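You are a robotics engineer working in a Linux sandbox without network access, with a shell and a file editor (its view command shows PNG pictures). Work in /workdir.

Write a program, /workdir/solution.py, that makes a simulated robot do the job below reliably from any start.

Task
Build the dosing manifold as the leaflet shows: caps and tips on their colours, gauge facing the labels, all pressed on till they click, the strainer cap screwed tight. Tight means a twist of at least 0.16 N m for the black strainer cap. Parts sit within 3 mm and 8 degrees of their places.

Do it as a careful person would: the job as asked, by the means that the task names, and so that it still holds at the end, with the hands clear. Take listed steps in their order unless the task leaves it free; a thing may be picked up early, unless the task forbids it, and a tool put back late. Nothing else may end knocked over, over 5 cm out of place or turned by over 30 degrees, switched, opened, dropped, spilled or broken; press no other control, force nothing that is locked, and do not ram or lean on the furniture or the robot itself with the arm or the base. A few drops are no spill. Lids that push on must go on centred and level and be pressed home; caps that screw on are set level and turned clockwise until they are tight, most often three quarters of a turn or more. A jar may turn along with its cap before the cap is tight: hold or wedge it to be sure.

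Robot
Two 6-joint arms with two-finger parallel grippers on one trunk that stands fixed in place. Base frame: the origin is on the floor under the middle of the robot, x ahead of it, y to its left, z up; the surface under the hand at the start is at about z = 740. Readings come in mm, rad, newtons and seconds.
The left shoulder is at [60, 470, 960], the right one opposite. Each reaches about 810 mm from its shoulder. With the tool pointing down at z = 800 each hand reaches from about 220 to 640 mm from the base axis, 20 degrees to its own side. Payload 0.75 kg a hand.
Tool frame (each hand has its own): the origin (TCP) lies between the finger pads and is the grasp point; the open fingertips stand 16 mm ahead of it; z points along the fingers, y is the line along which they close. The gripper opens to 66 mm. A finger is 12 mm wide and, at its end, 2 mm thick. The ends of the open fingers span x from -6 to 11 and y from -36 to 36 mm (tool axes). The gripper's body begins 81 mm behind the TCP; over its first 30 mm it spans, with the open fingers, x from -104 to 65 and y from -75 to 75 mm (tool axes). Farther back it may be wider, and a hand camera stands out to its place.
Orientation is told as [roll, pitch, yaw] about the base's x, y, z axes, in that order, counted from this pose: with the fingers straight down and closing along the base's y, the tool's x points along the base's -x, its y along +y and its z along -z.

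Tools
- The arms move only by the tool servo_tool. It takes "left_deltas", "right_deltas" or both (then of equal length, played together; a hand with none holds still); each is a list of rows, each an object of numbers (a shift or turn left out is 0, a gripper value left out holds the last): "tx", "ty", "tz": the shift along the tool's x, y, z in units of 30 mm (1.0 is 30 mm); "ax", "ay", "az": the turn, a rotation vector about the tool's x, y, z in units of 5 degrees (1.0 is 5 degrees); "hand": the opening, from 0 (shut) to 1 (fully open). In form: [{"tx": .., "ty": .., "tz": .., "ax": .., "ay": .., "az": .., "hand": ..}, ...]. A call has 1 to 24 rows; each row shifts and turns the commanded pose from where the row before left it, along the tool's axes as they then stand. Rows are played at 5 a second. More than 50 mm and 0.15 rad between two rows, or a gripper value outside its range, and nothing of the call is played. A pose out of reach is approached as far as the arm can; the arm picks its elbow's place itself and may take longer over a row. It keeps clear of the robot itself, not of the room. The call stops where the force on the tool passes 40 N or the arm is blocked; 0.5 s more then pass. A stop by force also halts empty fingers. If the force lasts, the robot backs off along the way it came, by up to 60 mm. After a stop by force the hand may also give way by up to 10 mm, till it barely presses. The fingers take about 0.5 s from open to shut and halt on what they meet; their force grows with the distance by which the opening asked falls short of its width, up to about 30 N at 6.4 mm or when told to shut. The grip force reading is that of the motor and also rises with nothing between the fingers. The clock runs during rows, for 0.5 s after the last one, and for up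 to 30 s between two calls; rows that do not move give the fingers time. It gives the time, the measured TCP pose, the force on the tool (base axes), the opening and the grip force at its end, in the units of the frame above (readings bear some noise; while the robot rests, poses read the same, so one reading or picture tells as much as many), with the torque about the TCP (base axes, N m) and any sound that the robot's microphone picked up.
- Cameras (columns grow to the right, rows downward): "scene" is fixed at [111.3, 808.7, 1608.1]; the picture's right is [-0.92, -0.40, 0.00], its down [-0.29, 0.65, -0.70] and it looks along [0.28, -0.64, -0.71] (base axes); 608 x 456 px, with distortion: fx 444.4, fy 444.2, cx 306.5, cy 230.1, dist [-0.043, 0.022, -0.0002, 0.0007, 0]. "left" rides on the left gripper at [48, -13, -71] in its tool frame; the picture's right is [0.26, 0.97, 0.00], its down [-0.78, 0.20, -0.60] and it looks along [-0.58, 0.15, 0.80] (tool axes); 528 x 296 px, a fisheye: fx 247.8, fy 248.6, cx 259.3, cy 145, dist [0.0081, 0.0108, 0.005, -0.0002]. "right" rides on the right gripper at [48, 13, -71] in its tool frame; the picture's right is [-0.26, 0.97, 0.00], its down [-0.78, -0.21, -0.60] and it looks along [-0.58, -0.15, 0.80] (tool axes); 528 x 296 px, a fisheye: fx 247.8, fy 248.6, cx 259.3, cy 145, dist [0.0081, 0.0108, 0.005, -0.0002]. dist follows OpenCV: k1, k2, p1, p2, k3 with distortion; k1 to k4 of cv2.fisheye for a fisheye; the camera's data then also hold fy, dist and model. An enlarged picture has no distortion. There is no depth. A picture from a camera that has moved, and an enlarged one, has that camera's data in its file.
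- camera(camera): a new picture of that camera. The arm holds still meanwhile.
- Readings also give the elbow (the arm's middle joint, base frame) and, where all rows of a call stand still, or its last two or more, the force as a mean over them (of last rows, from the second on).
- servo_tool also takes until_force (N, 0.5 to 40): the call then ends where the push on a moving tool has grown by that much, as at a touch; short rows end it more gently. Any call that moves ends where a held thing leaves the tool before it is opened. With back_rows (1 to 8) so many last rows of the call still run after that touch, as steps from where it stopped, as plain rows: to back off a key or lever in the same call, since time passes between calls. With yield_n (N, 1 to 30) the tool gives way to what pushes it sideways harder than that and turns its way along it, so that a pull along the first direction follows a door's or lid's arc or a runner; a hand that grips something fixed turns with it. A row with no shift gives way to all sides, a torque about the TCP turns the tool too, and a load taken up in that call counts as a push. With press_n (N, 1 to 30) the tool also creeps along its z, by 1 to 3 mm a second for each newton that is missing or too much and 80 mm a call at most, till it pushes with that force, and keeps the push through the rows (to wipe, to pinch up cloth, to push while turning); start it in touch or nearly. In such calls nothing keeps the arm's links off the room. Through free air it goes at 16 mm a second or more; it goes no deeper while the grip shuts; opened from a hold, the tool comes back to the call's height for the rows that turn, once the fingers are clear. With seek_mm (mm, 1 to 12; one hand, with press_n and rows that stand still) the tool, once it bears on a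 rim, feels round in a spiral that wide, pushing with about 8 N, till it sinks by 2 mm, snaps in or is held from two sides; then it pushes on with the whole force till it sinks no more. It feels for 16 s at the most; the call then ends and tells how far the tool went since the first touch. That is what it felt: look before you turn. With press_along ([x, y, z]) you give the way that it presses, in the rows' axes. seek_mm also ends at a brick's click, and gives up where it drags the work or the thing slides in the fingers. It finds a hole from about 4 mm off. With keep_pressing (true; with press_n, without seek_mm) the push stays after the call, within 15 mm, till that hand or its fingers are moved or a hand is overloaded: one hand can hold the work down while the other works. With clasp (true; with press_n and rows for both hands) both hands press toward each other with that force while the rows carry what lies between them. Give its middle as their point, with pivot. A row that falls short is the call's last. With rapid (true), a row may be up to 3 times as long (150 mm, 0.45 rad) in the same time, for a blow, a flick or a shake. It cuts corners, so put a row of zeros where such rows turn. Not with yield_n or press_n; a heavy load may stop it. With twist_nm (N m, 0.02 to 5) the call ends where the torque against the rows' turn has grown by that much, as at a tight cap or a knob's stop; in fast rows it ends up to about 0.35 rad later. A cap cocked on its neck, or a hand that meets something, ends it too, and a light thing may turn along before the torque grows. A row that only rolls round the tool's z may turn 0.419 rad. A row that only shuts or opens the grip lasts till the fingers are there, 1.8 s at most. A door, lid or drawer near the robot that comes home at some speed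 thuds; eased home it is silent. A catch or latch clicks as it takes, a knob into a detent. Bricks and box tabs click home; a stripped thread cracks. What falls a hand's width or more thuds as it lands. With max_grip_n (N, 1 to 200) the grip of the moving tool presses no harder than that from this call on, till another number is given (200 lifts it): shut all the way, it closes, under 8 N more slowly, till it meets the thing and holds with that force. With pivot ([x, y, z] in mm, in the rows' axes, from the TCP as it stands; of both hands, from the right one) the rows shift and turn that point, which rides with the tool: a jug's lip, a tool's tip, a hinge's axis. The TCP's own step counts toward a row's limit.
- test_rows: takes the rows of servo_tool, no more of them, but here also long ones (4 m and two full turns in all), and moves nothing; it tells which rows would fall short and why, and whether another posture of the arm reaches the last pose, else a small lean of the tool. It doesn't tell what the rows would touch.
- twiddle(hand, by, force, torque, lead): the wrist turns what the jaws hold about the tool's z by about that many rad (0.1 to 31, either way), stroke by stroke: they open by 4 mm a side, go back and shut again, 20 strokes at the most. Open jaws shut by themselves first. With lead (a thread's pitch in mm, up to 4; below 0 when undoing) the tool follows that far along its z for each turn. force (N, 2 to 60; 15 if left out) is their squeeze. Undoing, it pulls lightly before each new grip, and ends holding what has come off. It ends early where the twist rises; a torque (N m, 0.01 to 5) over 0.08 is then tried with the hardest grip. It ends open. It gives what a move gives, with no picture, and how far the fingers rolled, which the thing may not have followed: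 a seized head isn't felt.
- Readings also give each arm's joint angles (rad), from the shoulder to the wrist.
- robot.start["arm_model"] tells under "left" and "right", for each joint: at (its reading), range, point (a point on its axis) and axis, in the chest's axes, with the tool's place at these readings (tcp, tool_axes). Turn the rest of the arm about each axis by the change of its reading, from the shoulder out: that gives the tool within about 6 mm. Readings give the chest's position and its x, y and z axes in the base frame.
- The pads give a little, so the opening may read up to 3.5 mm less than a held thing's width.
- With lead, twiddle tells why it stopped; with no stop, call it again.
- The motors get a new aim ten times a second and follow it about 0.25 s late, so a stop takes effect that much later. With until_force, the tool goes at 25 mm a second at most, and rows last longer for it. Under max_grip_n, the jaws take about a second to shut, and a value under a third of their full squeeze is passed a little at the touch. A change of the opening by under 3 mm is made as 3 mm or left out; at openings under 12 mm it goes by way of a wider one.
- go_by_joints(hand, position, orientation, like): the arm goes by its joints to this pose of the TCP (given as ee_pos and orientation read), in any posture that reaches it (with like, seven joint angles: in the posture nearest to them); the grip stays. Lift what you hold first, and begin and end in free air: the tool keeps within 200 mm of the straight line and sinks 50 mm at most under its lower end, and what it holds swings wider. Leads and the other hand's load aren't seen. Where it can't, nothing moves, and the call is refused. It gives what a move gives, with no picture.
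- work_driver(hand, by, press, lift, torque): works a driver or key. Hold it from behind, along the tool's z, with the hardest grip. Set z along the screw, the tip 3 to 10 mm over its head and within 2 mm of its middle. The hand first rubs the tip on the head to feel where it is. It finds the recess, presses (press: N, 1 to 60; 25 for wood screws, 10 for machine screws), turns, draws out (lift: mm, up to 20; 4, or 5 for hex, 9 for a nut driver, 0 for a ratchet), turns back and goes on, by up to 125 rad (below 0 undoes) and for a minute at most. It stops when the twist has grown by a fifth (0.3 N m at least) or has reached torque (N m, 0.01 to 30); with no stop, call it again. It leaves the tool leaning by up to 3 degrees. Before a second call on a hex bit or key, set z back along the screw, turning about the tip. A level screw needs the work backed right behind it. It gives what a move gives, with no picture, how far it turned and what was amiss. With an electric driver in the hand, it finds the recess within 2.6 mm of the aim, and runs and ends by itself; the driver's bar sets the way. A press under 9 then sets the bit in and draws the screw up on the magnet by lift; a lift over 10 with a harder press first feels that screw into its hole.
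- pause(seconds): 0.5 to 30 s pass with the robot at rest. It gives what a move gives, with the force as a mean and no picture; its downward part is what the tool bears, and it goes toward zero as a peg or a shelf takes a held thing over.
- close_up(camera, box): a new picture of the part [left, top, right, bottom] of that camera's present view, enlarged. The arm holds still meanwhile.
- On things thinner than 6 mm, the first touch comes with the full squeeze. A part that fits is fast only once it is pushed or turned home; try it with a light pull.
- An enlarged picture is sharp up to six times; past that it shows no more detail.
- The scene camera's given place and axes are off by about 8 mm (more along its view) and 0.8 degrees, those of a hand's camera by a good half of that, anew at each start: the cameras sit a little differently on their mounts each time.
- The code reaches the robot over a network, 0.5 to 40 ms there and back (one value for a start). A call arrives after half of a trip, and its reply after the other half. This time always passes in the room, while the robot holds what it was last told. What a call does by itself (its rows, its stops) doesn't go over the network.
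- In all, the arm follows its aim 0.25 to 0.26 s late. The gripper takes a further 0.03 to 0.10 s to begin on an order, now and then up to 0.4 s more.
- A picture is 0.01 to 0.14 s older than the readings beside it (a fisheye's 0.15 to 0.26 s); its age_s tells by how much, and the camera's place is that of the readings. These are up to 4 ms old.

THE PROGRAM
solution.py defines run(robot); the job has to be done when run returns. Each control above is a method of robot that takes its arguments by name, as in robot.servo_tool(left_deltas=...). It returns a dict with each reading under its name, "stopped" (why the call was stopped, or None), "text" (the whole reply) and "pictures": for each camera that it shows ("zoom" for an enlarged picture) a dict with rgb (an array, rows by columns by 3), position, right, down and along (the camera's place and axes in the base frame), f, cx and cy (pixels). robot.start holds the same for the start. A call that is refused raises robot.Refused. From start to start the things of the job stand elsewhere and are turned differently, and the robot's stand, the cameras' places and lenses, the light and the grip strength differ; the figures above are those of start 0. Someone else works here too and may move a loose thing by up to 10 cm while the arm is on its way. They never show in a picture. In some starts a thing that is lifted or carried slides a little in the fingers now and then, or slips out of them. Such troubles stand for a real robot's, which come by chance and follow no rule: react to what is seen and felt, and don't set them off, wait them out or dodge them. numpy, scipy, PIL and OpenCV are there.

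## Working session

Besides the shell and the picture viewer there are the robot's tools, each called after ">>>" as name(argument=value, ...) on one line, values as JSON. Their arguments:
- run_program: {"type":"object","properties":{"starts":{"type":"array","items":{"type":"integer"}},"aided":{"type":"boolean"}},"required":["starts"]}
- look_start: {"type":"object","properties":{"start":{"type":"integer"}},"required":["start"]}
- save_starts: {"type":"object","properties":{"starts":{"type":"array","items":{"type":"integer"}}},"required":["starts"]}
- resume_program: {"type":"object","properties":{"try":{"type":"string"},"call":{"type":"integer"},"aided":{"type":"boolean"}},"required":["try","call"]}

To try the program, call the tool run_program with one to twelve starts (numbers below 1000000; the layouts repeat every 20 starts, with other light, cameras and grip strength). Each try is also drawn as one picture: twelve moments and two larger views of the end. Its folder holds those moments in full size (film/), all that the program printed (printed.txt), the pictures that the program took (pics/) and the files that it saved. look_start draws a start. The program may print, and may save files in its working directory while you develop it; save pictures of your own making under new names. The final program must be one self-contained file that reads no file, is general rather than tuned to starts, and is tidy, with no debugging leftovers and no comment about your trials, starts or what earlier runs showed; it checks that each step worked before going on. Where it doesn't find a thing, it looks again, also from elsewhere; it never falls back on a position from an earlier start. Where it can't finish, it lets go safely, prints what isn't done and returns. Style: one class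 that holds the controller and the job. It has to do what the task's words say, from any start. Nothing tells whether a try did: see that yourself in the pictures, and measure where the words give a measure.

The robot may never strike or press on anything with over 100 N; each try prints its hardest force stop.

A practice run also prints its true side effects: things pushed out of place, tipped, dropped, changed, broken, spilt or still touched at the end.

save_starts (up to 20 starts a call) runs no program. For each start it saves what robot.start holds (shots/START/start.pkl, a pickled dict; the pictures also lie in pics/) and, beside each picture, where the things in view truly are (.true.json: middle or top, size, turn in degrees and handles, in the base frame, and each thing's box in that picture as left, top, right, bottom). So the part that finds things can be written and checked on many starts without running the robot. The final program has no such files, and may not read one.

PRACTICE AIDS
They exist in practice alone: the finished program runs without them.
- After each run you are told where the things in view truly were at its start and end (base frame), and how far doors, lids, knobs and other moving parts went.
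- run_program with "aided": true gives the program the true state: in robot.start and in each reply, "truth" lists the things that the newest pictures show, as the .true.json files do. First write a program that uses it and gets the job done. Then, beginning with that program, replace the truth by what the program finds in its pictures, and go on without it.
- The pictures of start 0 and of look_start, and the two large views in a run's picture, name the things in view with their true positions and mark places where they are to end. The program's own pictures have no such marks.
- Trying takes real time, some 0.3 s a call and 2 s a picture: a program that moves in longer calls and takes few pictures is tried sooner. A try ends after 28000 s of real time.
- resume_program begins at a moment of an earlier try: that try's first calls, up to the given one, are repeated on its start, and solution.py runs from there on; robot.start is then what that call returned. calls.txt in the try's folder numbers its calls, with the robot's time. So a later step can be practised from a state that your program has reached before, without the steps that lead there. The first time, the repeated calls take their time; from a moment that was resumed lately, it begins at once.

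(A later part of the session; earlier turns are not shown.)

```bash
cd /workdir/dev; wc -l p*.py dbg.py inj.py; cat p1_geometry.py p2_vision.py
```

```text
   120 p1_geometry.py
   264 p2_vision.py
   327 p3_models.py
   381 p4_arm.py
   348 p4_arm_old.py
    84 p5_exp.py
   439 p5_job.py
     4 p6_run.py
    24 pl.py
    23 plot.py
     9 pr.py
    99 dbg.py
    23 inj.py
  2145 total
"""Builds the dosing manifold with two arms, guided by models fitted to the cameras' pictures.

Lengths are in mm, poses are 4 x 4 matrices. The world frame is the base frame as the
manifold was first seen in it; each hand is tied to that frame by looking at the manifold.
"""
from contextlib import suppress
from types import SimpleNamespace as Record

import cv2
import numpy as np
from scipy.spatial.transform import Rotation


# ---------------------------------------------------------------- poses and arm kinematics

UP = np.array([0., 0., 1.])
FINGERS_DOWN = np.diag([-1., 1., -1.])
WRIST = 199.8
ARM_LINKS = [((0, 0, 1), (0, 0, 0)), ((0, 1, 0), (60, 0, 300)), ((0, 1, 0), (0, 0, 200)),
             ((0, 0, 1), (0, 0, 100)), ((0, 1, 0), (0, 0, 0)), ((0, 0, 1), (0, 0, WRIST))]


def norm(v):
    return np.linalg.norm(v, axis=-1)


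def unit(v):
    return v / np.maximum(norm(v), 1e-12)[..., None]


def turn(vector):
    return cv2.Rodrigues(np.array(vector, float))[0]


def turn_vector(rotation):
    return Rotation.from_matrix(rotation).as_rotvec()


def angle_between(a, b):
    return np.degrees(np.arccos(np.clip(unit(a) @ unit(b), -1, 1)))


def frame(position=(0, 0, 0), rotation=np.eye(3)):
    pose = np.eye(4)
    pose[:3, :3], pose[:3, 3] = rotation, position
    return pose


def inverse(pose):
    return frame(-pose[:3, :3].T @ pose[:3, 3], pose[:3, :3].T)


def moved(pose, points):
    return np.asarray(points, float) @ pose[:3, :3].T + pose[:3, 3]


def shifted(pose, shift):
    return frame(shift) @ pose


def raised(pose, height):
    return shifted(pose, height * UP)


def turned_about(point, vector):
    rotation = turn(vector)
    return frame(point - rotation @ point, rotation)


def levelled(pose):
    return frame(pose[:3, 3], turn(np.arctan2(pose[1, 0], pose[0, 0]) * UP))


def upright(pose):
    return pose[2, 2] > .9


def between(start, end, share):
    spin = turn_vector(start[:3, :3].T @ end[:3, :3])
    return frame(start[:3, 3] + share * (end[:3, 3] - start[:3, 3]), start[:3, :3] @ turn(share * spin))


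def leaning(heading, lean):
    """Tool axes with the fingers leaning from straight down toward the heading (degrees)."""
    return turn(np.radians(heading) * UP) @ turn([0, -np.radians(lean), 0]) @ FINGERS_DOWN


def forward(joints, shoulder):
    """Tool pose and Jacobian of an arm."""
    rotation, point, axes, points = np.eye(3), shoulder, [], []
    for angle, (axis, link) in zip(joints, ARM_LINKS):
        axes.append(rotation @ axis)
        points.append(point)
        rotation = rotation @ turn(angle * np.array(axis))
        point = point + rotation @ link
    return frame(point, rotation), np.c_[np.cross(axes, point - np.array(points)), axes].T


def backward(pose, shoulder):
    """Joint angles for a tool pose, with the elbow up."""
    wrist = moved(pose, [0, 0, -WRIST]) - shoulder
    upper, span = np.hypot(60, 300), np.clip(norm(wrist), 60, 605)
    waist, slope = np.arctan2(wrist[1], wrist[0]), np.arctan2(norm(wrist[:2]), wrist[2])
    lift = slope - np.arccos((upper ** 2 + span ** 2 - 300 ** 2) / (2 * upper * span)) - np.arctan2(60, 300)
    forearm = slope + np.arccos((300 ** 2 + span ** 2 - upper ** 2) / (600 * span))
    rest = (turn(waist * UP) @ turn([0, forearm, 0])).T @ pose[:3, :3]
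    return np.array([waist, lift, forearm - lift, np.arctan2(rest[1, 2], rest[0, 2]),
                     np.arccos(np.clip(rest[2, 2], -1, 1)), np.arctan2(rest[2, 1], -rest[2, 0])])


def trailing(joints):
    """By how much the commands lead the joints (rad): the part due to weight, and that due to friction."""
    sink = forward(joints, np.zeros(3))[1][2]
    elbow, wrist = sink[2] - sink[1], 300 * np.sin(joints[1] + joints[2])
    upper = elbow + .8 * wrist + .3 * (-sink[2] - wrist)
    lower = wrist + .375 * (-sink[2] - wrist)
    sag = np.array([0, -.0462 * upper, -.0256 * lower, .03 * sink[3], .03 * sink[4], 0])
    return sag / 1000, np.array([1.2, 1.8 + .0266 * abs(upper), 6.1, 1.7, 2.6, 2.1]) / 1000


# ---------------------------------------------------------------- edge models and fitting
# An edge point is a row: place (3), tangent (3), outward direction (3), cue (3). The cue is
# the way in which log brightness and the two log colour ratios change outward; zero means any.

OPPONENT = np.array([[1, 1, 1] / np.sqrt(3), [1, -1, 0] / np.sqrt(2), [1, 1, -2] / np.sqrt(6)])
DARK, LIGHT, ANY = np.array([1., 0, 0]), np.array([-1., 0, 0]), np.zeros(3)
SIGHT = 480.  # farther off, a part is too small to be told


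def opponent(rgb):
    return np.log(np.asarray(rgb, np.float32) + 15) @ OPPONENT.T.astype(np.float32)


TINT = {name: -unit(opponent(rgb) * [0, 1, 1]) for name, rgb in dict(
    red=(200, 40, 40), yellow=(225, 185, 35), blue=(35, 90, 200), green=(40, 150, 70),
    brass=(170, 120, 30), teal=(20, 110, 100)).items()}


def line(start, end, outward, cue, count):
    start, end = np.array(start, float), np.array(end, float)
    along = (np.arange(count)[:, None] + .5) / count
    return np.c_[start + along * (end - start), np.tile(np.r_[unit(end - start), outward, cue], (count, 1))]


def rim(eye, radius, height, near, far, count=40):
    """A level circle; its halves toward and away from the eye have their own cue, or None."""
    angle = (np.arange(count) + .5) * 2 * np.pi / count
    outward = np.c_[np.cos(angle), np.sin(angle), 0 * angle]
    points = radius * outward + height * UP
    front = ((eye - points) * outward).sum(1) > 0
    cues = np.where(front[:, None], ANY if near is None else near, ANY if far is None else far)
    keep = np.where(front, near is not None, far is not None)
    return np.c_[points, -outward[:, 1], outward[:, 0], 0 * angle, outward, cues][keep]


def bevel(eye, r0, z0, r1, z1, cue):
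    """The far outline of a bevelled top: its lower rim where the bevel shows, else its upper one."""
    def shows(rows):
        return ((eye - rows[:, :3]) * ((z1 - z0) * rows[:, 6:9] + (r0 - r1) * UP)).sum(1) > 0
    low, high = rim(eye, r0, z0, None, cue), rim(eye, r1, z1, None, cue)
    return np.vstack([low[shows(low)], high[~shows(high)]])


def wall(eye, r0, z0, r1, z1, cue, count=10):
    """The two outlines of an upright cone or cylinder."""
    cosine = (r0 + (r1 - r0) / (z1 - z0) * (eye[2] - z0)) / max(norm(eye[:2]), 1e-6)
    rows = [np.zeros((0, 12))]
    for side in (-1, 1) if abs(cosine) < 1 else ():
        angle = np.arctan2(eye[1], eye[0]) + side * np.arccos(cosine)
        outward = np.array([np.cos(angle), np.sin(angle), 0])
        rows.append(line(r0 * outward + z0 * UP, r1 * outward + z1 * UP, outward, cue, count))
    return np.vstack(rows)


def silhouette(eye, profile, cue):
    """The outline and the creases of a turned body, given as pairs of radius and height, seen from anywhere."""
    rows = [wall(eye, *low, *high, cue) for low, high in zip(profile, profile[1:]) if high[1] - low[1] > 5]
    corners = np.array([(0, profile[0][1]), *profile, (0, profile[-1][1])])
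    for corner, steps in zip(profile, zip(np.diff(corners, axis=0), np.diff(corners, axis=0)[1:])):
        ring = rim(eye, *corner, ANY, ANY)
        normals = unit(np.array([rise * ring[:, 6:9] - widening * UP for widening, rise in steps]))
        shows = ((eye - ring[:, :3]) * normals).sum(-1) > 0
        ring[:, 6:9], ring[shows.sum(0) == 1, 9:] = unit(normals.sum(0)), cue
        rows.append(ring[shows.any(0)])
    return np.vstack(rows)


def hidden(points, eye, solids):
    """Which points upright cylinders (rows of x, y, radius, bottom, top) hide from the eye."""
    x, y, radius, bottom, top = np.array(solids, float).reshape(-1, 5).T
    ray = (eye - points)[:, :, None]
    dx, dy = points[:, :1] - x, points[:, 1:2] - y
    a = ray[:, 0] ** 2 + ray[:, 1] ** 2 + 1e-9
    b = dx * ray[:, 0] + dy * ray[:, 1]
    root = np.sqrt(np.maximum(b * b - a * (dx * dx + dy * dy - (radius - .12) ** 2), 0))
    rise = np.where(abs(ray[:, 2]) < 1e-9, 1e-9, ray[:, 2])
    low, high = (bottom + .05 - points[:, 2:]) / rise, (top - .05 - points[:, 2:]) / rise
    enter = np.maximum(np.maximum((-b - root) / a, np.minimum(low, high)), 0)
    leave = np.minimum(np.minimum((-b + root) / a, np.maximum(low, high)), 1)
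    return (leave > enter).any(1)


def placed(pose, edges):
    rotation = pose[:3, :3].T
    return np.c_[moved(pose, edges[:, :3]), edges[:, 3:6] @ rotation, edges[:, 6:9] @ rotation, edges[:, 9:]]


def camera_pose(picture):
    axes = np.c_[picture['right'], picture['down'], picture['along']]
    return frame(picture['position'], Rotation.from_matrix(axes).as_matrix())


def make_view(picture, pose):
    """A picture with the world pose of its camera and a mask for what blocks the view."""
    rgb = cv2.GaussianBlur(picture['rgb'].astype(np.float32), (0, 0), .7)
    return Record(lens=picture, pose=pose, rgb=rgb, blocked=np.zeros(rgb.shape[:2], np.uint8), blurred={})


def pixels(view, points):
    lens = view.lens
    x, y, z = np.moveaxis(moved(inverse(view.pose), points), -1, 0)
    radius = np.hypot(x, y) + 1e-12
    k = lens.get('dist')
    if lens.get('model') == 'fisheye':
        t = np.arctan2(radius, z)
        scale = t * (1 + k[0] * t ** 2 + k[1] * t ** 4 + k[2] * t ** 6 + k[3] * t ** 8) / radius
    else:
        scale = 1 / np.maximum(z, 1.)
        if k is not None:
            square = np.minimum((radius * scale) ** 2, 1.5)
            scale = scale * (1 + k[0] * square + k[1] * square ** 2)
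    return np.stack([lens['f'] * x * scale + lens['cx'], lens.get('fy', lens['f']) * y * scale + lens['cy']], -1)


def blocked_by(view, *hulls):
    """The view with the convex hulls of some sets of points masked out."""
    mask = np.zeros_like(view.blocked)
    for points in hulls:
        corners = np.rint(np.clip(pixels(view, points), -9000, 9000)).astype(np.int32)
        cv2.fillConvexPoly(mask, cv2.convexHull(corners), 1)
    return Record(**{**vars(view), 'blocked': view.blocked | cv2.dilate(mask, np.ones((7, 7), np.uint8))})


def in_sight(view, spots, margin=4):
    height, width = view.blocked.shape
    u, v = np.moveaxis(np.rint(spots).astype(int), -1, 0)
    inside = (u >= margin) & (u < width - margin) & (v >= margin) & (v < height - margin)
    return inside & (view.blocked[np.clip(v, 0, height - 1), np.clip(u, 0, width - 1)] == 0)


def outline(view, pose, model):
    """The model's edge points that the view shows, with their pixels and outward normals there."""
    edges = model(moved(inverse(pose), view.pose[:3, 3]))
    world = placed(pose, edges)
    spots = pixels(view, world[:, :3])
    tangent = pixels(view, world[:, :3] + .1 * world[:, 3:6]) - spots
    outward = pixels(view, world[:, :3] + .1 * world[:, 6:9]) - spots
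    normals = unit(np.c_[tangent[:, 1], -tangent[:, 0]])
    normals *= np.where((normals * outward).sum(1) < 0, -1, 1)[:, None]
    keep = in_sight(view, spots)
    return edges[keep], spots[keep], normals[keep]


def sample(image, spots):
    rows = spots.astype(np.float32).reshape(len(spots), -1, 2)
    values = cv2.remap(image, rows, None, cv2.INTER_LINEAR, borderMode=cv2.BORDER_REPLICATE)
    return values.reshape(spots.shape[:-1] + image.shape[2:])


def edge_strength(change, cues):
    return np.where(cues.any(-1), np.maximum((change * cues).sum(-1), 0), .7 * norm(change))


def match(view, spots, normals, cues, reach):
    """For each edge point, how far along its normal the picture's edge lies, and how clear that is."""
    offsets = np.arange(-int(2.5 * reach + 4), int(2.5 * reach + 4) + .1, .5)
    across = np.array([-1.2, 0, 1.2])[:, None] * np.c_[-normals[:, 1], normals[:, 0]][:, None, None]
    rgb = sample(view.rgb, (spots[:, None] + offsets[:, None] * normals[:, None])[:, :, None] + across).mean(2)
    logs, offsets, rows = opponent(rgb), offsets[2:-2], np.arange(len(spots))
    strength = edge_strength((logs[:, 4:] - logs[:, :-4]) / 2, cues[:, None])
    peaks = (strength >= np.roll(strength, 1, 1)) & (strength > np.roll(strength, -1, 1))
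    merit = peaks * (strength / (strength + .06)) ** 2 * np.exp(-.5 * (offsets / (1.3 * reach)) ** 2)
    best = merit[:, 3:-3].argmax(1) + 3
    clarity = peaks[rows, best] * np.clip((strength[rows, best] - .012) / .04, 0, 1)
    # The logarithm draws an edge toward its dark side, so its place is taken from the plain values.
    change = rgb[:, 4:] - rgb[:, :-4]
    slope = (change * change[rows, best][:, None]).sum(-1)
    best = best - 2 + slope[rows[:, None], best[:, None] + np.arange(-2, 3)].argmax(1)
    before, top, after = (slope[rows, best + k] for k in (-1, 0, 1))
    between = np.clip(.5 * (before - after) / np.minimum(before - 2 * top + after, -1e-9), -1, 1)
    return offsets[best] + .5 * between, clarity


def fit(views, pose, model, spread, reach, pivot=np.zeros(3), grain=.3):
    """Moves a model onto the edges in the views.

    spread gives how well the pose is known (shift in mm, then turn in rad, about the pivot, all
    in the model's axes), reach how far off its edges may be, grain how true to shape they are (mm).
    Returns the pose, the share of the edge points that were found, and their number.
    """
    prior, total = np.diag(1 / np.array(spread, float) ** 2), np.zeros(6)
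    for part in (1, .6, .35, .2, .1, 0):
        matches = []
        for view in views:
            edges, spots, normals = outline(view, pose, model)
            if len(edges):
                scale = view.lens['f'] / np.median(norm(moved(pose, edges[:, :3]) - view.pose[:3, 3]))
                width = max(1.2, .4 * grain * scale, part * reach * scale)
                offsets, clarity = match(view, spots, normals, edges[:, 9:], width)
                matches.append((view, edges[:, :3], spots + offsets[:, None] * normals, normals, clarity,
                                max(.35, grain * scale / 4, width / 3), max(1., grain * scale)))
        if sum(len(entry[1]) for entry in matches) < 8:
            return pose, 0., 0
        for _ in range(3):
            stiffness, pull, found = prior.copy(), -prior @ total, []
            for view, points, targets, normals, clarity, noise, tolerance in matches:
                world = moved(pose, points)
                spots = pixels(view, world)
                misses = ((targets - spots) * normals).sum(1)
                slopes = ((pixels(view, world + .01 * pose[:3, :3].T[:, None]) - spots) * normals).sum(-1).T / .01
                slopes = np.c_[slopes, np.cross(points - pivot, slopes)]
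                weights = clarity / (1 + (misses / noise) ** 2) / (2 * noise) ** 2
                stiffness += slopes.T @ (slopes * weights[:, None])
                pull += slopes.T @ (weights * misses)
                found.append(clarity * (abs(misses) < tolerance))
            step = np.linalg.solve(stiffness, pull)
            total += step
            pose = pose @ frame(step[:3]) @ turned_about(pivot, step[3:])
    found = np.concatenate(found)
    return pose, found.mean(), len(found)


def score_shifts(view, pose, model, shifts, blur):
    """How well the model's edges agree with the view at each of many shifts of its pose."""
    edges, _, normals = outline(Record(**{**vars(view), 'blocked': 0 * view.blocked}), pose, model)
    if len(edges) < 8:
        return np.zeros(len(shifts))
    every = max(1, len(edges) // 90)
    points, normals, cues = moved(pose, edges[::every, :3]), normals[::every], edges[::every, 9:]
    sigma = max(.8, round(2 * blur * view.lens['f'] / np.median(norm(points - view.pose[:3, 3]))) / 2)
    if sigma not in view.blurred:
        view.blurred[sigma] = cv2.GaussianBlur(opponent(view.rgb), (0, 0), sigma)
    logs, spots = view.blurred[sigma], pixels(view, points[:, None] + shifts)
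    step = 1.2 * sigma * normals[:, None]
    strength = edge_strength(sample(logs, spots + step) - sample(logs, spots - step), cues[:, None])
    seen = in_sight(view, spots)
    return (seen * strength / (strength + .2)).sum(0) / np.maximum(seen.sum(0), .6 * len(points))


def grid(reach, step, axes):
    """Shifts on a square grid along two axes."""
    ticks = np.arange(-np.ceil(reach / step), np.ceil(reach / step) + .1) * step
    return np.stack(np.meshgrid(ticks, ticks), -1).reshape(-1, 2) @ np.asarray(axes, float)


def search(view, poses, model, reach, step):
    """The best of some poses, each tried at all shifts across the line of sight."""
    best = (-1, poses[0])
    for pose in poses:
        shifts = grid(reach, step, view.pose[:3, :2].T)
        scores = score_shifts(view, pose, model, shifts, .6 * step)
        if scores.max() > best[0]:
            best = (scores.max(), shifted(pose, shifts[scores.argmax()]))
    return best[1]


def sweep(view, rest, model):
    """Pairs of score and pose of a model in each patch of the view's nearer ground, given how it rests at the origin."""
    shifts, found = grid(18, 2, np.eye(2, 3)), []
    cells = grid(SIGHT, 38, np.eye(2, 3)) + [*view.pose[:2, 3], 0]
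    points = cells + rest[:3, 3]
    for cell in cells[in_sight(view, pixels(view, points), -25) & (norm(points - view.pose[:3, 3]) < SIGHT)]:
        scores = score_shifts(view, shifted(rest, cell), model, shifts, 1.1)
        found.append((scores.max(), shifted(rest, cell + shifts[scores.argmax()])))
    return found


def likeness(rgb, tint):
    """How much colours are of a tint, from 0 to 1."""
    chroma = opponent(rgb)[..., 1:]
    along = -chroma @ tint[1:]
    return np.clip(along / .5, 0, 1) * np.clip((along / (norm(chroma) + 1e-6) - .85) / .1, 0, 1)
```

```bash
cd /workdir/dev; cat p3_models.py p4_arm.py
```

```text
# ---------------------------------------------------------------- the kit and the hand
# A part's origin is the middle of its foot. The manifold's is the middle of its top face,
# with the labels toward -x and the water inlet toward +y.

BLOCK_HEIGHT = 40.
BLOCK_HALF_SIZE = np.array([46., 140.])
LINES = dict(red=56., yellow=0., blue=-56., green=-112.)
INLET = 112.
INLET_NUT = (0, 152, 16, -8)
FRONT_ROW, BACK_ROW = -23., 23.
DIAL = frame([0, 0, 48], turn([0, -np.pi / 2, 0]))
CASE_HALF_DEPTH = 8.8
PINCH, FINGERTIP = np.array([4.3, 0, 11.]), np.array([9.8, 0, 16.])


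def shape_of(kind, colour=None):
    """Sizes and edges of a part, and the heights of its foot on the way onto the manifold.

    grip: where it is pinched. clear: the top of what stands at its place. inside: below this
    it is past the rim. seat: where it is home. holder: radius and height of its stand.
    shade: the range of its brightness against that of a picture. rims, walls and top are its
    edges as it stands; profile, cue and bore (the hole in its foot) serve for any other view.
    misses: places where it seemed to be but could not be taken, which count against a sighting.
    """
    tint, teal, brass = TINT.get(colour, DARK), TINT['teal'], TINT['brass']
    shapes = dict(
        insert=dict(
            radius=10.5, height=33, grip=28.5, clear=20, inside=16, seat=2, holder=(12.6, 9), shade=(.45, 9),
            rims=[(8.1, .9, ANY, None), (8.15, 4.5, DARK, None), (8.15, 6.55, LIGHT, None),
                  (8.15, 11.6, DARK, None), (8.15, 13.7, LIGHT, None), (9.95, 33, LIGHT, None),
                  (2.97, 32.3, None, DARK)],
            walls=[(8.05, 1, 8.05, 17, ANY), (10.5, 18.2, 10.5, 32.3, ANY)], top=(10.5, 32.3, 9.95, 33, ANY),
            profile=[(8, .3), (8, 18), (10.5, 18), (10.5, 32.7)], cue=ANY, bore=3,
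            solids=[(7.9, 1, 18.2), (10.5, 18.2, 32.2)]),
        cap=dict(
            radius=17, height=41, grip=25, clear=35, inside=15, seat=0, holder=None, shade=(0, 9),
            rims=[(16.5, 0, tint, None), (16.5, 38.7, ANY, None), (14.7, 41, ANY, None)],
            walls=[(16.87, 0, 16.87, 38.7, tint)], top=(16.6, 38.7, 14.7, 41, tint),
            profile=[(16.7, 0), (16.7, 38.7), (14.7, 41)], cue=tint, bore=12.7, solids=[(16.3, 0, 38.7)]),
        tip=dict(
            radius=7.5, height=26, grip=11.5, clear=16, inside=11.5, seat=4, holder=None, shade=(0, 9),
            rims=[(7.47, 0, tint, None), (7.47, 16, LIGHT, tint), (5.42, 18, DARK, None), (2.97, 26, LIGHT, tint)],
            walls=[(7.47, 0, 7.47, 16, tint), (5.42, 18.01, 2.97, 26, ANY)], top=None,
            profile=[(7.47, 0), (7.47, 16), (5.42, 18), (2.97, 26)], cue=tint, bore=3.3,
            solids=[(7.47, 0, 16), (5.42, 16, 18), (3.8, 18, 22), (2.97, 22, 26)]),
        strainer=dict(
            radius=9.1, height=32, grip=26.5, clear=16, inside=11.5, seat=0, holder=None, shade=(.2, 1.5),
            rims=[(9.1, .5, teal, None), (9.1, 3.9, -teal, None), (9.1, 14.2, teal, None),
                  (9.1, 17.5, -teal, None), (9.1, 27.85, teal, None), (9.1, 31.2, -teal, None),
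                  (8, 32, LIGHT, None)],
            walls=[(9.05, 4, 9.05, 28, ANY)], top=(9.1, 31.2, 8, 32, ANY),
            profile=[(9.1, .3), (9.1, 31.5)], cue=ANY, bore=7.5, solids=[(9.05, 0, 31.2)]),
        lid=dict(
            radius=18, height=38, grip=26, clear=32, inside=11.5, seat=0, holder=None, shade=(0, .6),
            rims=[(17.42, 0, DARK, None), (17.42, 35.8, ANY, None), (15.55, 38, ANY, None)],
            walls=[(17.6, 0, 17.6, 35.8, DARK)], top=(17.5, 35.8, 15.55, 38, ANY),
            profile=[(17.5, 0), (17.5, 35.8), (15.55, 38)], cue=DARK, bore=13.3, solids=[(17.2, 0, 35.8)]),
        gauge=dict(
            radius=20, height=68, grip=48, clear=16, inside=11.5, seat=4, holder=(13.5, 14), shade=None,
            rims=[(8.5, 0, brass, None)], walls=[(8.5, 0, 8.5, 25, brass)], top=None,
            profile=[(8.5, 0), (8.5, 25)], cue=ANY, bore=3.3, solids=[(8.5, 0, 28)]))
    return Record(kind=kind, colour=colour, round=kind != 'gauge', male=kind in ('insert', 'strainer'),
                  grain=.5 if kind in ('cap', 'lid') else .3, lies=(90, -90) if kind == 'gauge' else (90,),
                  misses=[], **shapes[kind])


def kit():
    """The parts in the leaflet's order, each with its place on the manifold.

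    A part is loose, held, set on its fitting or home. It is fast once it has clicked or is tight.
    """
    insert = shape_of('insert')
    rows = [(f'insert for the {line} socket', insert, BACK_ROW, y) for line, y in LINES.items()]
    rows += [(f'{line} cap', shape_of('cap', line), BACK_ROW, y) for line, y in LINES.items()]
    rows += [(f'{line} tip', shape_of('tip', line), FRONT_ROW, y) for line, y in LINES.items()]
    rows += [('strainer', shape_of('strainer'), FRONT_ROW, INLET), ('strainer cap', shape_of('lid'), FRONT_ROW, INLET),
             ('gauge', shape_of('gauge'), BACK_ROW, INLET)]
    return [Record(name=name, shape=shape, station=np.array([x, y, 0.]), state='loose', fast=False, fallen=False,
                   pose=None, quality=0., last=None) for name, shape, x, y in rows]


def middle(shape, pose):
    return moved(pose, shape.height / 2 * UP)


def resting(shape, heading=0, tilt=0):
    """A part's pose on the ground at the origin, with its top tipped toward a heading (degrees)."""
    rotation = turn(np.radians(heading) * UP) @ turn([0, np.radians(tilt), 0])
    height = abs(rotation[2]) @ [shape.radius if shape.round else CASE_HALF_DEPTH, 0, shape.height / 2]
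    return frame(height * UP, rotation) @ frame(-shape.height / 2 * UP)


def ways_to_rest(shape, fallen):
    """A part stands upright. After a fall it may also lie, stand on its head or lean in its stand."""
    rests = [resting(shape, heading) for heading in ([0] if shape.round else range(0, 360, 30))]
    if fallen:
        rests += [resting(shape, heading, tilt) for heading in range(0, 360, 20) for tilt in shape.lies]
        rests += [resting(shape, 0, 180)] * shape.round
        rests += [resting(shape, heading, 20) for heading in range(0, 360, 60) if shape.holder]
    return rests


def turned_edges(eye, rims, walls):
    return np.vstack([rim(eye, *entry) for entry in rims] + [wall(eye, *entry) for entry in walls])


def part_model(shape, pose, sunk_in=None):
    """Edges of a part in about this pose, less those hidden by a ring (radius, height) that it stands in."""
    rings = [(sunk_in[0], -5, sunk_in[1])] if sunk_in and upright(pose) else []
    solids = [(0, 0, *solid) for solid in shape.solids + rings]

    def edges(eye):
        if upright(pose) and eye[2] > shape.height + 10:
            rows = [turned_edges(eye, shape.rims, shape.walls)] + ([bevel(eye, *shape.top)] if shape.top else [])
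        else:
            rows = [silhouette(eye, shape.profile, shape.cue)] + [rim(eye, shape.bore, 0, ANY, ANY)] * int(eye[2] < -10)
        rows = np.vstack(rows)
        rows = rows[~hidden(rows[:, :3], eye, solids)]
        if shape.round:
            return rows
        eye = moved(inverse(DIAL), eye)
        dial, face = LIGHT if eye[2] > 15 else None, np.sign(eye[2]) * CASE_HALF_DEPTH
        case = turned_edges(eye, [(17.68, 9.55, dial, dial, 56), (20, face, ANY if face < 0 else None, DARK),
                                  (20, -face, DARK, None)], [(20, -8, 20, 8, DARK)])
        rows = np.vstack([placed(inverse(DIAL), rows), case])
        return placed(DIAL, rows[~hidden(rows[:, :3], eye, [(0, 0, 19.9, -8.6, 8.6)])])
    return edges


def fit_part(view, pose, shape, sunk_in, shift, tilt, reach=1.2):
    """Fits a part whose place and tilt are known within so many mm and rad."""
    spread = [shift] * 3 + [tilt, tilt, 1e-4 if shape.round else .12]
    return fit([view], pose, part_model(shape, pose, sunk_in), spread, reach, shape.grip * UP, shape.grain)


def fit_mounted(view, seat, shape):
    """The pose and quality of a part that stands on its fitting, however high over its seat."""
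    model = part_model(shape, seat, (12.5, shape.clear - shape.seat + 1) if shape.male else None)
    spread = [.4, .4, 3, .02, .02, 1e-4 if shape.round else .2]
    fits = [fit([view], raised(seat, height), model, spread, 1.2, grain=shape.grain)[:2]
            for height in np.arange(0, shape.inside - shape.seat, 2.5)]
    return max(fits, key=lambda entry: entry[1] - .01 * (entry[0][2, 3] - seat[2, 3]))


def part_hulls(shape, pose):
    """Point sets whose convex hulls cover a part."""
    angle = np.linspace(0, 2 * np.pi, 20)
    circle = np.c_[np.cos(angle), np.sin(angle), 0 * angle]
    drums = [(pose, *solid) for solid in shape.solids] + ([] if shape.round else [(pose @ DIAL, 20, -9, 9)])
    return [moved(at, np.vstack([(radius + .7) * circle + z * UP for z in (bottom - .7, top + 2)]))
            for at, radius, bottom, top in drums]


def has_colour(view, pose, shape):
    """Whether what the camera sees of a part has the part's colour. The gauge has to show its dial or its back."""
    if not shape.round:
        sight = unit(moved(inverse(pose @ DIAL), view.pose[:3, 3]))
        face = moved(pose @ DIAL, grid(8, 4, np.eye(2, 3)) + np.sign(sight[2]) * CASE_HALF_DEPTH * UP)
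        pale = np.median(sample(view.rgb, pixels(view, face))) > .5 * np.percentile(view.rgb, 70)
        return abs(sight[2]) > .22 and pale == (sight[2] > 0)
    toward = unit(moved(inverse(pose), view.pose[:3, 3]) * [1, 1, 0])
    radius, bottom, top = max(shape.solids)
    points = [radius * turn(angle * UP) @ toward + z * UP for angle in (-.6, 0, .6)
              for z in np.linspace(bottom, top, 7)[2:-1]]
    if shape.colour:
        points += [.6 * shape.solids[-1][0] * turn(angle * UP) @ toward + shape.height * UP for angle in range(6)]
    rgb = sample(view.rgb, pixels(view, moved(pose, points)))
    if shape.colour:
        return np.percentile(likeness(rgb, TINT[shape.colour]), 75) > .3
    rgb = np.median(rgb, 0)
    return norm(opponent(rgb)[1:]) < .3 and shape.shade[0] < rgb.mean() / np.percentile(view.rgb, 70) < shape.shade[1]


def best_first(found):
    return sorted(found, key=lambda entry: -entry[0])


def distinct(found, shape):
    """Pairs of quality and pose, best first, without those that repeat a better one."""
    found = best_first(found)
    return [entry for k, entry in enumerate(found)
            if all(norm(middle(shape, entry[1]) - middle(shape, other)) > 1.6 * shape.radius for _, other in found[:k])]


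def detect(view, shape, ground, fallen):
    """The parts of a shape that a view shows resting at some height, as pairs of quality and pose."""
    rests = [raised(rest, ground) for rest in ways_to_rest(shape, fallen)]
    swept = [entry for rest in rests for entry in sweep(view, rest, part_model(shape, rest, shape.holder))]
    found = []
    for _, pose in best_first(swept)[:7 + len(rests)]:
        pose, quality, count = fit_part(view, pose, shape, shape.holder, 3, .15 if fallen else .01, 2)
        edges = part_model(shape, pose, shape.holder)(moved(inverse(pose), view.pose[:3, 3]))
        quality *= min(1, count / len(edges) / .85)
        quality -= .1 * sum(norm(middle(shape, pose) - place) < 25 for place in shape.misses)
        if quality > .6 and has_colour(view, pose, shape):
            found.append((quality, pose))
    return found


def fittings():
    """The sockets, pins and the port on the manifold: x, y, rims, walls, solids."""
    def pin(tint, radius):
        return ([(radius, 0, tint, None), (radius, 3.7, LIGHT, tint), (3.04, 4.1, DARK, None, 16),
                 (1.97, 16.1, LIGHT, ANY, 16)], [(3.04, 5, 3.04, 13, ANY, 5)], [(radius - .1, 0, 3.6), (2.95, 0, 14)])
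    brass = TINT['brass']
    rows = [(BACK_ROW, INLET, *pin(brass, 9.18)),
            (FRONT_ROW, INLET, [(12.95, .75, brass, None), (12.3, 16.1, LIGHT, ANY), (9.6, 15.4, None, DARK),
                                (10.27, 16.1, DARK, None)], [(12.95, 1, 12.95, 15, brass)], [(12.9, 0, 15.2)])]
    for colour, y in LINES.items():
        tint = TINT[colour]
        rows += [(FRONT_ROW, y, *pin(tint, 9.3)),
                 (BACK_ROW, y, [(19.5, .17, tint, tint, 56), (12.37, .17, -tint, None), (12.37, 19.3, LIGHT, None),
                                (8.55, 19.5, DARK, DARK)], [(12.37, 1, 12.37, 18, DARK - tint)], [(12.3, 0, 19.2)])]
    return rows


def manifold_model(mounted=()):
    """Edges of the manifold's fittings, less those hidden by the parts on it."""
    rows = fittings()
    solids = [(x, y, *solid) for x, y, _, _, drums in rows for solid in drums]
    for part in mounted:
        x, y, seat = *part.station[:2], part.shape.seat
        solids += [(x, y, radius + .6, seat + bottom - 1, seat + top + 2) for radius, bottom, top in part.shape.solids]
        solids += [] if part.shape.round else [(x, y, 20, seat + 28, seat + 68)]

    def edges(eye):
        points = np.vstack([placed(frame([x, y, 0]), turned_edges(eye - [x, y, 0], rims, walls))
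                            for x, y, rims, walls, _ in rows])
        return points[~hidden(points[:, :3], eye, solids)]
    return edges


def spot_manifold(view, height):
    """A rough pose of the manifold from the pattern of its coloured rings, or None."""
    ground = grid(450, 3, np.eye(2, 3)) + [*view.pose[:2, 3], height]
    size = int(np.sqrt(len(ground)))
    spots = pixels(view, ground).reshape(size, size, 2)
    rgb, seen = sample(view.rgb, spots), in_sight(view, spots)
    maps = {colour: np.sqrt(np.minimum(cv2.GaussianBlur(likeness(rgb, TINT[colour]) * seen, (0, 0), 3) / .25, 1))
            for colour in LINES}
    best = (.5, None)
    for spin in np.radians(np.arange(0, 360, 4)):
        rotation = turn(spin * UP)
        scores = np.mean([np.roll(maps[colour], np.rint(rotation @ [x, y, 0] / -3).astype(int)[1::-1], (0, 1))
                          for colour, y in LINES.items() for x in (FRONT_ROW, BACK_ROW)], 0)
        if scores.max() > best[0]:
            best = (scores.max(), frame(ground[scores.argmax()], rotation))
    return best[1]


def fit_manifold(views, pose, mounted, focus, rough):
    """The manifold's pose in some views from a guess, or None."""
    model, sight = manifold_model(mounted), unit(pose[:3, 3] - views[0].pose[:3, 3])
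    if rough:
        poses = [shifted(pose, depth * sight) @ frame(rotation=turn(spin * UP))
                 for depth in (-20, 0, 20) for spin in (-.1, -.05, 0, .05, .1)]
        pose = search(views[0], poses, model, 50, 2.5)
        pose = fit(views, pose, model, [15, 15, 15, .06, .06, .06], 5)[0]
        pose = fit(views, pose, model, [8, 8, 8, .04, .04, .04], 2.5)[0]
    best = fit(views, pose, model, [4, 4, 4, .012, .012, .012], 1.5, focus)
    if best[2] < 130 and not rough:
        # So few edges tell little of its distance and tilt: the guess has to count for more.
        held = fit(views, pose, model, [.7, .7, .7, .002, .002, .002], 1.5, focus)
        best = held if held[1] > best[1] - .12 else best
    elif best[1] < .6:
        pose = search(views[0], [shifted(pose, depth * sight) for depth in (-5, 0, 5)], model, 10, 1.2)
< truncated lines 267-446 >
...   goal = self.solve(arm, between(start, end, gone / length))
                ways, joints = np.where(abs(goal - joints) > 1e-5, np.sign(goal - joints), ways), goal
                sag, friction = trailing(goal)
                if push is not None:
                    jacobian = forward(goal, arm.shoulder)[1]
                    sag = sag - push * jacobian[2] / 1000 / STIFFNESS
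                    ways = np.clip(np.linalg.solve(jacobian, [0, 0, -3000, 0, 0, 0]), -1, 1) * (push > 0)
                commands.append(forward(goal + sag + ways * friction, arm.shoulder)[0])
            start, arm.drift = end, arm.drift + .03 + (length / 120) ** 2
        done = self.play(arm, commands, **options)
        if push is None:
            if not done:
                raise RuntimeError(f'the {arm.side} arm was stopped: {self.reading["stopped"]}')
            # Each row is aimed with some noise, so a miss is only partly put down to the command.
            arm.drift /= 1 + arm.drift
            arm.command = between(arm.command, forward(self.joints(arm) + sag + ways * friction, arm.shoulder)[0], arm.drift)

    def home_in(self, arm, goal, tolerance, point=PINCH, tries=5):
        """Repeats a fine move until a point of the tool is within so many mm of its aim, sideways and in height."""
        for _ in range(tries):
            miss = moved(self.tool(arm), point) - moved(goal, point)
            if norm(miss[:2]) < tolerance[0] and abs(miss[2]) < tolerance[1]:
                return
            self.move(arm, goal, step=SLOW)

    def grip(self, arm, opening):
        self.play(arm, [arm.command], opening)
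        self.call(self.robot.pause, seconds=.5)

    # ------------------------------------------------------------ looking

    def look(self, arm, centre=None, radius=None, box=WIDE_BOX):
        """A view from a hand's camera, enlarged round a point if one is given, with the fingers masked."""
        tool = self.tool(arm)
        if centre is not None:
            camera = Record(lens=arm.lens, pose=tool @ arm.camera_error @ arm.camera)
            half = int(np.clip(arm.lens['f'] * radius / norm(centre - camera.pose[:3, 3]), 40, 148))
            u, v = np.clip(pixels(camera, centre), half, np.array(arm.lens['rgb'].shape[1::-1]) - half).astype(int)
            box = [int(edge) for edge in (u - half, v - half, u + half, v + half)]
        picture = self.robot.close_up(camera=arm.side, box=box)['pictures']['zoom']
        view = make_view(picture, tool @ arm.camera_error @ inverse(self.read_pose(arm)) @ camera_pose(picture))
        return blocked_by(view, *finger_hulls(tool, self.read(arm, 'width')))

    def find_camera_error(self, arm):
        """Finds how the camera sits on the hand from the fingers in its picture."""
        view, tool = self.look(arm), self.tool(arm)
        view.blocked[:] = 0
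        model = finger_model(self.read(arm, 'width'))
        pose = search(view, [shifted(tool, depth * view.pose[:3, 2]) for depth in range(-12, 13, 3)], model, 13, .6)
        pose, quality, _ = fit([view], pose, model, [5, 5, 5, .006, .006, .006], 1.2)
        if quality > .7:
            arm.camera_error = inverse(pose) @ tool @ arm.camera_error
        return quality > .7

    def register(self, arm, views, focus=np.zeros(3), rough=False):
        """Ties the arm, and its views, to the manifold as these views show it."""
        seen = views
        if arm.part:
            seen = [blocked_by(view, *part_hulls(arm.part.shape, self.tool(arm) @ arm.hold)) for view in views]
        pose = fit_manifold(seen, self.manifold, [part for part in self.parts if part.state in ('set', 'home')],
                            focus, rough)
        if pose is None:
            return False
        correction = self.manifold @ inverse(pose)
        self.calibrate(arm, correction @ self.tool(arm))
        for view in views:
            view.pose = correction @ view.pose
        return True

    def see_resting(self, view, part, reach=8.):
        """Refines where a loose part rests and, if it fell, which end is which. Returns whether it is there."""
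        shape, pose, fits = part.shape, part.pose, []
        guesses = [(turned_about(moved(pose, shape.grip * UP), np.cross(pose[:3, 2], UP)) @ pose, .01)] * int(upright(pose))
        if part.fallen:
            guesses += [(pose, .15)] + [(pose @ turned_about(shape.height / 2 * UP, [0, np.pi, 0]), .15)] * shape.round
        for pose, tilt in guesses:
            sight = unit(pose[:3, 3] - view.pose[:3, 3])
            pose = search(view, [shifted(pose, depth * sight) for depth in (-reach / 2, 0, reach / 2)],
                          part_model(shape, pose, shape.holder), reach, .8)
            pose, quality, count = fit_part(view, pose, shape, shape.holder, 5, tilt, 1.2 + 6 * tilt)
            fits.append((quality * (count > 30) - .04 * len(fits), pose))
        quality, pose = best_first(fits)[0]
        if quality > .5:
            part.pose = pose
        return quality > .5

    def see_held(self, arm, view):
        """Refines how the part sits between the fingers. Returns whether it was made out."""
        shape, tool = arm.part.shape, self.tool(arm)
        best, quality, _ = fit_part(view, tool @ arm.hold, shape, None, 3, .06, 1)
        needed = quality + .1
        for swing in np.radians([0, -10, 10, -20, 20] if quality < .8 else []):
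            pose = turned_about(moved(tool, PINCH), swing * tool[:3, 1]) @ tool @ arm.hold
            pose = search(view, [shifted(pose, depth * view.pose[:3, 2]) for depth in (-4, 0, 4)],
                          part_model(shape, pose), 10, .8)
            pose, share, _ = fit_part(view, pose, shape, None, 3, .06, 1)
            if share > needed:
                best, quality, needed = pose, share, share
        if quality > .45:
            arm.hold = inverse(tool) @ best
        return quality > .45

    # ------------------------------------------------------------ planning

    def station(self, part, height=0.):
        return self.manifold @ frame(part.station + height * UP)

    def obstacles(self, part):
        """All that stands about but the part and its own fitting, as rows of x, y, radius and top."""
        rows = [(*moved(self.manifold, [x, y, 0])[:2], radius, self.manifold[2, 3] + top)
                for x, y, _, _, solids in fittings() for radius, _, top in solids
                if part is None or norm(part.station[:2] - [x, y]) > 1]
        rows += self.holders + [(*moved(self.manifold, [*INLET_NUT[:2], 0])[:2], INLET_NUT[2], self.manifold[2, 3] + INLET_NUT[3])]
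        for other in self.parts:
            beneath = part is not None and other.state == 'home' and norm(other.station - part.station) < 1
            if other is not part and other.pose is not None and not beneath:
                x, y, z = middle(other.shape, other.pose)
                radius, half, slant = other.shape.radius, other.shape.height / 2, norm(other.pose[:2, 2])
                rows.append((x, y, max(radius, np.hypot(radius, half) * slant),
                             z + half * abs(other.pose[2, 2]) + radius * slant))
        return np.array(rows)

    def clearance(self, arm, tool, opening, obstacles):
        spheres = hand_spheres(opening, arm.camera[:3, 3])
        points, radii = moved(tool, spheres[:, :3]), spheres[:, 3]
        local = moved(inverse(self.manifold), points)
        beside = np.c_[norm(points[:, None, :2] - obstacles[:, :2]) - obstacles[:, 2],
                       (abs(local[:, :2]) - BLOCK_HALF_SIZE).max(1)]
        above = np.c_[points[:, 2:] - obstacles[:, 3], local[:, 2]]
        gaps = np.hypot(np.maximum(beside, 0), np.maximum(above, 0)) + np.minimum(np.maximum(beside, above), 0)
        return min((gaps - radii[:, None]).min(), (local[:, 2] + BLOCK_HEIGHT - radii)[radii > 0].min())

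    def stretch(self, arm, tool):
        return norm(moved(tool, [0, 0, -WRIST]) - arm.shoulder - arm.shift)

    def bearing(self, arm, point):
        return np.degrees(np.arctan2(*(point - arm.shoulder - arm.shift)[1::-1]))

    def stance(self, arm, part, at, hold, headroom, reach=REACH):
        """The cost of the best tool pose that has the part, so held, at a pose, and that tool pose or None."""
        shape, obstacles, best = part.shape, None, (np.inf, None)
        spins = SPINS if shape.round else SPINS[:1]
        poses = at @ spins @ inverse(hold)
        asides = abs((np.degrees(np.arctan2(-poses[:, 0, 1], poses[:, 1, 1])) - self.bearing(arm, at[:3, 3]) + 180) % 360 - 180)
        costs = .03 * asides + .1 * np.maximum(asides - 60, 0) + 20 * abs(poses[:, 2, 1]) * shape.round
        for k in np.argsort(costs):
            pose, cost = poses[k], costs[k]
            if cost > best[0] or asides[k] > 115 or pose[2, 2] > -.35 or shape.round and abs(pose[2, 1]) > .25:
                continue
            joints = self.solve(arm, pose)
            stretch = max(self.stretch(arm, pose), self.stretch(arm, raised(pose, headroom)))
            if not 220 < stretch < reach or joints[1] > LOWEST_LIFT or joints[4] > 2.1 or joints[4] * np.cos(joints[3]) < .25:
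                continue
            obstacles = self.obstacles(part) if obstacles is None else obstacles
            gap = self.clearance(arm, pose, 2 * shape.radius + 10, obstacles)
            cost += max(0, 10 - gap) + .1 * max(0, stretch - REACH + 20, 400 * (joints[1] - LOWEST_LIFT) + 20)
            if gap > (1 if reach <= REACH else 0) and cost < best[0]:
                best = (cost, pose)
        return best

    def reach_for(self, arm, part, at, hold, headroom):
        """The tool pose of the best stance."""
        tool = self.stance(arm, part, at, hold, headroom, FULL_REACH)[1]
        if tool is None:
            raise RuntimeError('the hand cannot get there')
        return tool

    def route(self, part, holds, sites, headroom, reach=REACH):
        """The cheapest way to take a part to one of some sites: its cost, arm, hold and site."""
        best = (np.inf, None, None, None)
        for cost, hold in holds:
            for arm in self.arms:
                taking = cost + (self.stance(arm, part, part.pose, hold, 20)[0] if cost < best[0] else 0)
                for extra, site in sites:
                    if taking + extra < best[0]:
                        total = taking + extra + self.stance(arm, part, site, hold, headroom, reach)[0]
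                        best = (total, arm, hold, site) if total < best[0] else best
        return best

    # ------------------------------------------------------------ getting about

    def lowest(self, arm, tool):
        """The height of the lowest point of the hand and of what it holds."""
        spheres = hand_spheres(self.read(arm, 'width'), arm.camera[:3, 3])
        height = (moved(tool, spheres[:, :3])[:, 2] - spheres[:, 3]).min()
        return min(height, (tool @ arm.hold)[2, 3]) if arm.part else height

    def overhead(self, arm, tool):
        """A pose above this one, clear of everything that stands about and within reach."""
        top = BENCH + 150 if self.manifold is None else self.obstacles(arm.part)[:, 3].max()
        pose = raised(tool, max(0, top + 30 - self.lowest(arm, tool)))
        inward = unit((arm.shoulder - pose[:3, 3]) * [1, 1, 0])
        return shifted(pose, max(0, self.stretch(arm, pose) - FULL_REACH + 4) * inward)

    def travel(self, arm, goal, opening=None):
        """Takes the hand over everything to a pose, with the other arm out of the way."""
        for other in self.arms:
            if other is not arm:
                self.park(other)
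        here, above = self.overhead(arm, self.tool(arm)), self.overhead(arm, goal)
        detour = [self.rest_pose(arm)] * int(norm(turn_vector(here[:3, :3].T @ above[:3, :3])) > 1.5)
        self.move(arm, here, *detour, above, opening=opening)
        if not np.allclose(above, goal):
            self.move(arm, goal, step=15)

    def rest_pose(self, arm):
        return frame(arm.shoulder + [240, -arm.sign * 170, -10], leaning(-arm.sign * 35, 0))

    def park(self, arm):
        if norm(self.tool(arm)[:3, 3] - self.rest_pose(arm)[:3, 3]) > 60:
            self.move(arm, self.overhead(arm, self.tool(arm)), self.rest_pose(arm))

    def wake(self, arm):
        """Brings an arm to its rest pose. From beside the bench it feels its way up and in, past what stands there."""
        rest = self.rest_pose(arm)
        for axis, goal in 4 * [(2, 1170), (1, arm.sign * 420)]:
            tool = self.tool(arm)
            if abs(tool[1, 3]) > 450:
                tool[axis, 3] = goal
                with suppress(RuntimeError):
                    self.move(arm, tool, step=SLOW, until_force=TOUCH)
        self.move(arm, frame([*rest[:2, 3], max(self.tool(arm)[2, 3], 1050)], FINGERS_DOWN), rest, opening=OPEN)

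    def vantage(self, arm, point, distance):
        """A tool pose from which the camera sees a point in the gap between the fingers, or None."""
        camera = arm.camera_error @ arm.camera
        target = moved(camera, distance * unit(np.array([0, -.25, 1])))
        for share in np.linspace(.2, 1.6, 8):
            axes = leaning(min(share, 1) * self.bearing(arm, point), 12 * share ** 2)
            tool = frame(point - axes @ target, axes)
            if 270 < self.stretch(arm, tool) < REACH:
                return tool
        return None

    def look_over(self, arm, point, distance=330.):
        """Takes the open hand to where it overlooks a point. Returns whether it got there."""
        tool = self.vantage(arm, np.array(point, float), distance)
        if tool is not None:
            self.travel(arm, tool, OPEN)
        return tool is not None

    def find_manifold(self):
        """Finds the manifold, which sets the world frame, and ties both arms to it."""
        for point in LOOKOUTS:
            arm = self.arms[int(point[1] < 0)]
            if self.manifold is None and self.look_over(arm, [*point, BENCH]):
                view = self.look(arm)
                pose = spot_manifold(view, BENCH + BLOCK_HEIGHT)
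                pose = None if pose is None else fit_manifold([view], pose, [], np.zeros(3), True)
                if pose is not None:
                    pose = turned_about(moved(self.tool(arm), -WRIST * UP), np.cross(pose[:3, 2], UP)) @ pose
                    self.manifold = levelled(pose)
                    return all(self.tie_to_manifold(each) for each in sorted(self.arms, key=lambda a: a is not arm))
        return False

    def tie_to_manifold(self, arm):
        """A hand's look at the manifold that shows how far off its readings are."""
        for aside, distance in ((30, 230), (70, 280), (0, 330)):
            point = self.manifold[:3, 3] + [0, arm.sign * aside, 0]
            if self.look_over(arm, point, distance) and self.register(arm, [self.look(arm)], rough=True):
                return True
        return False
```

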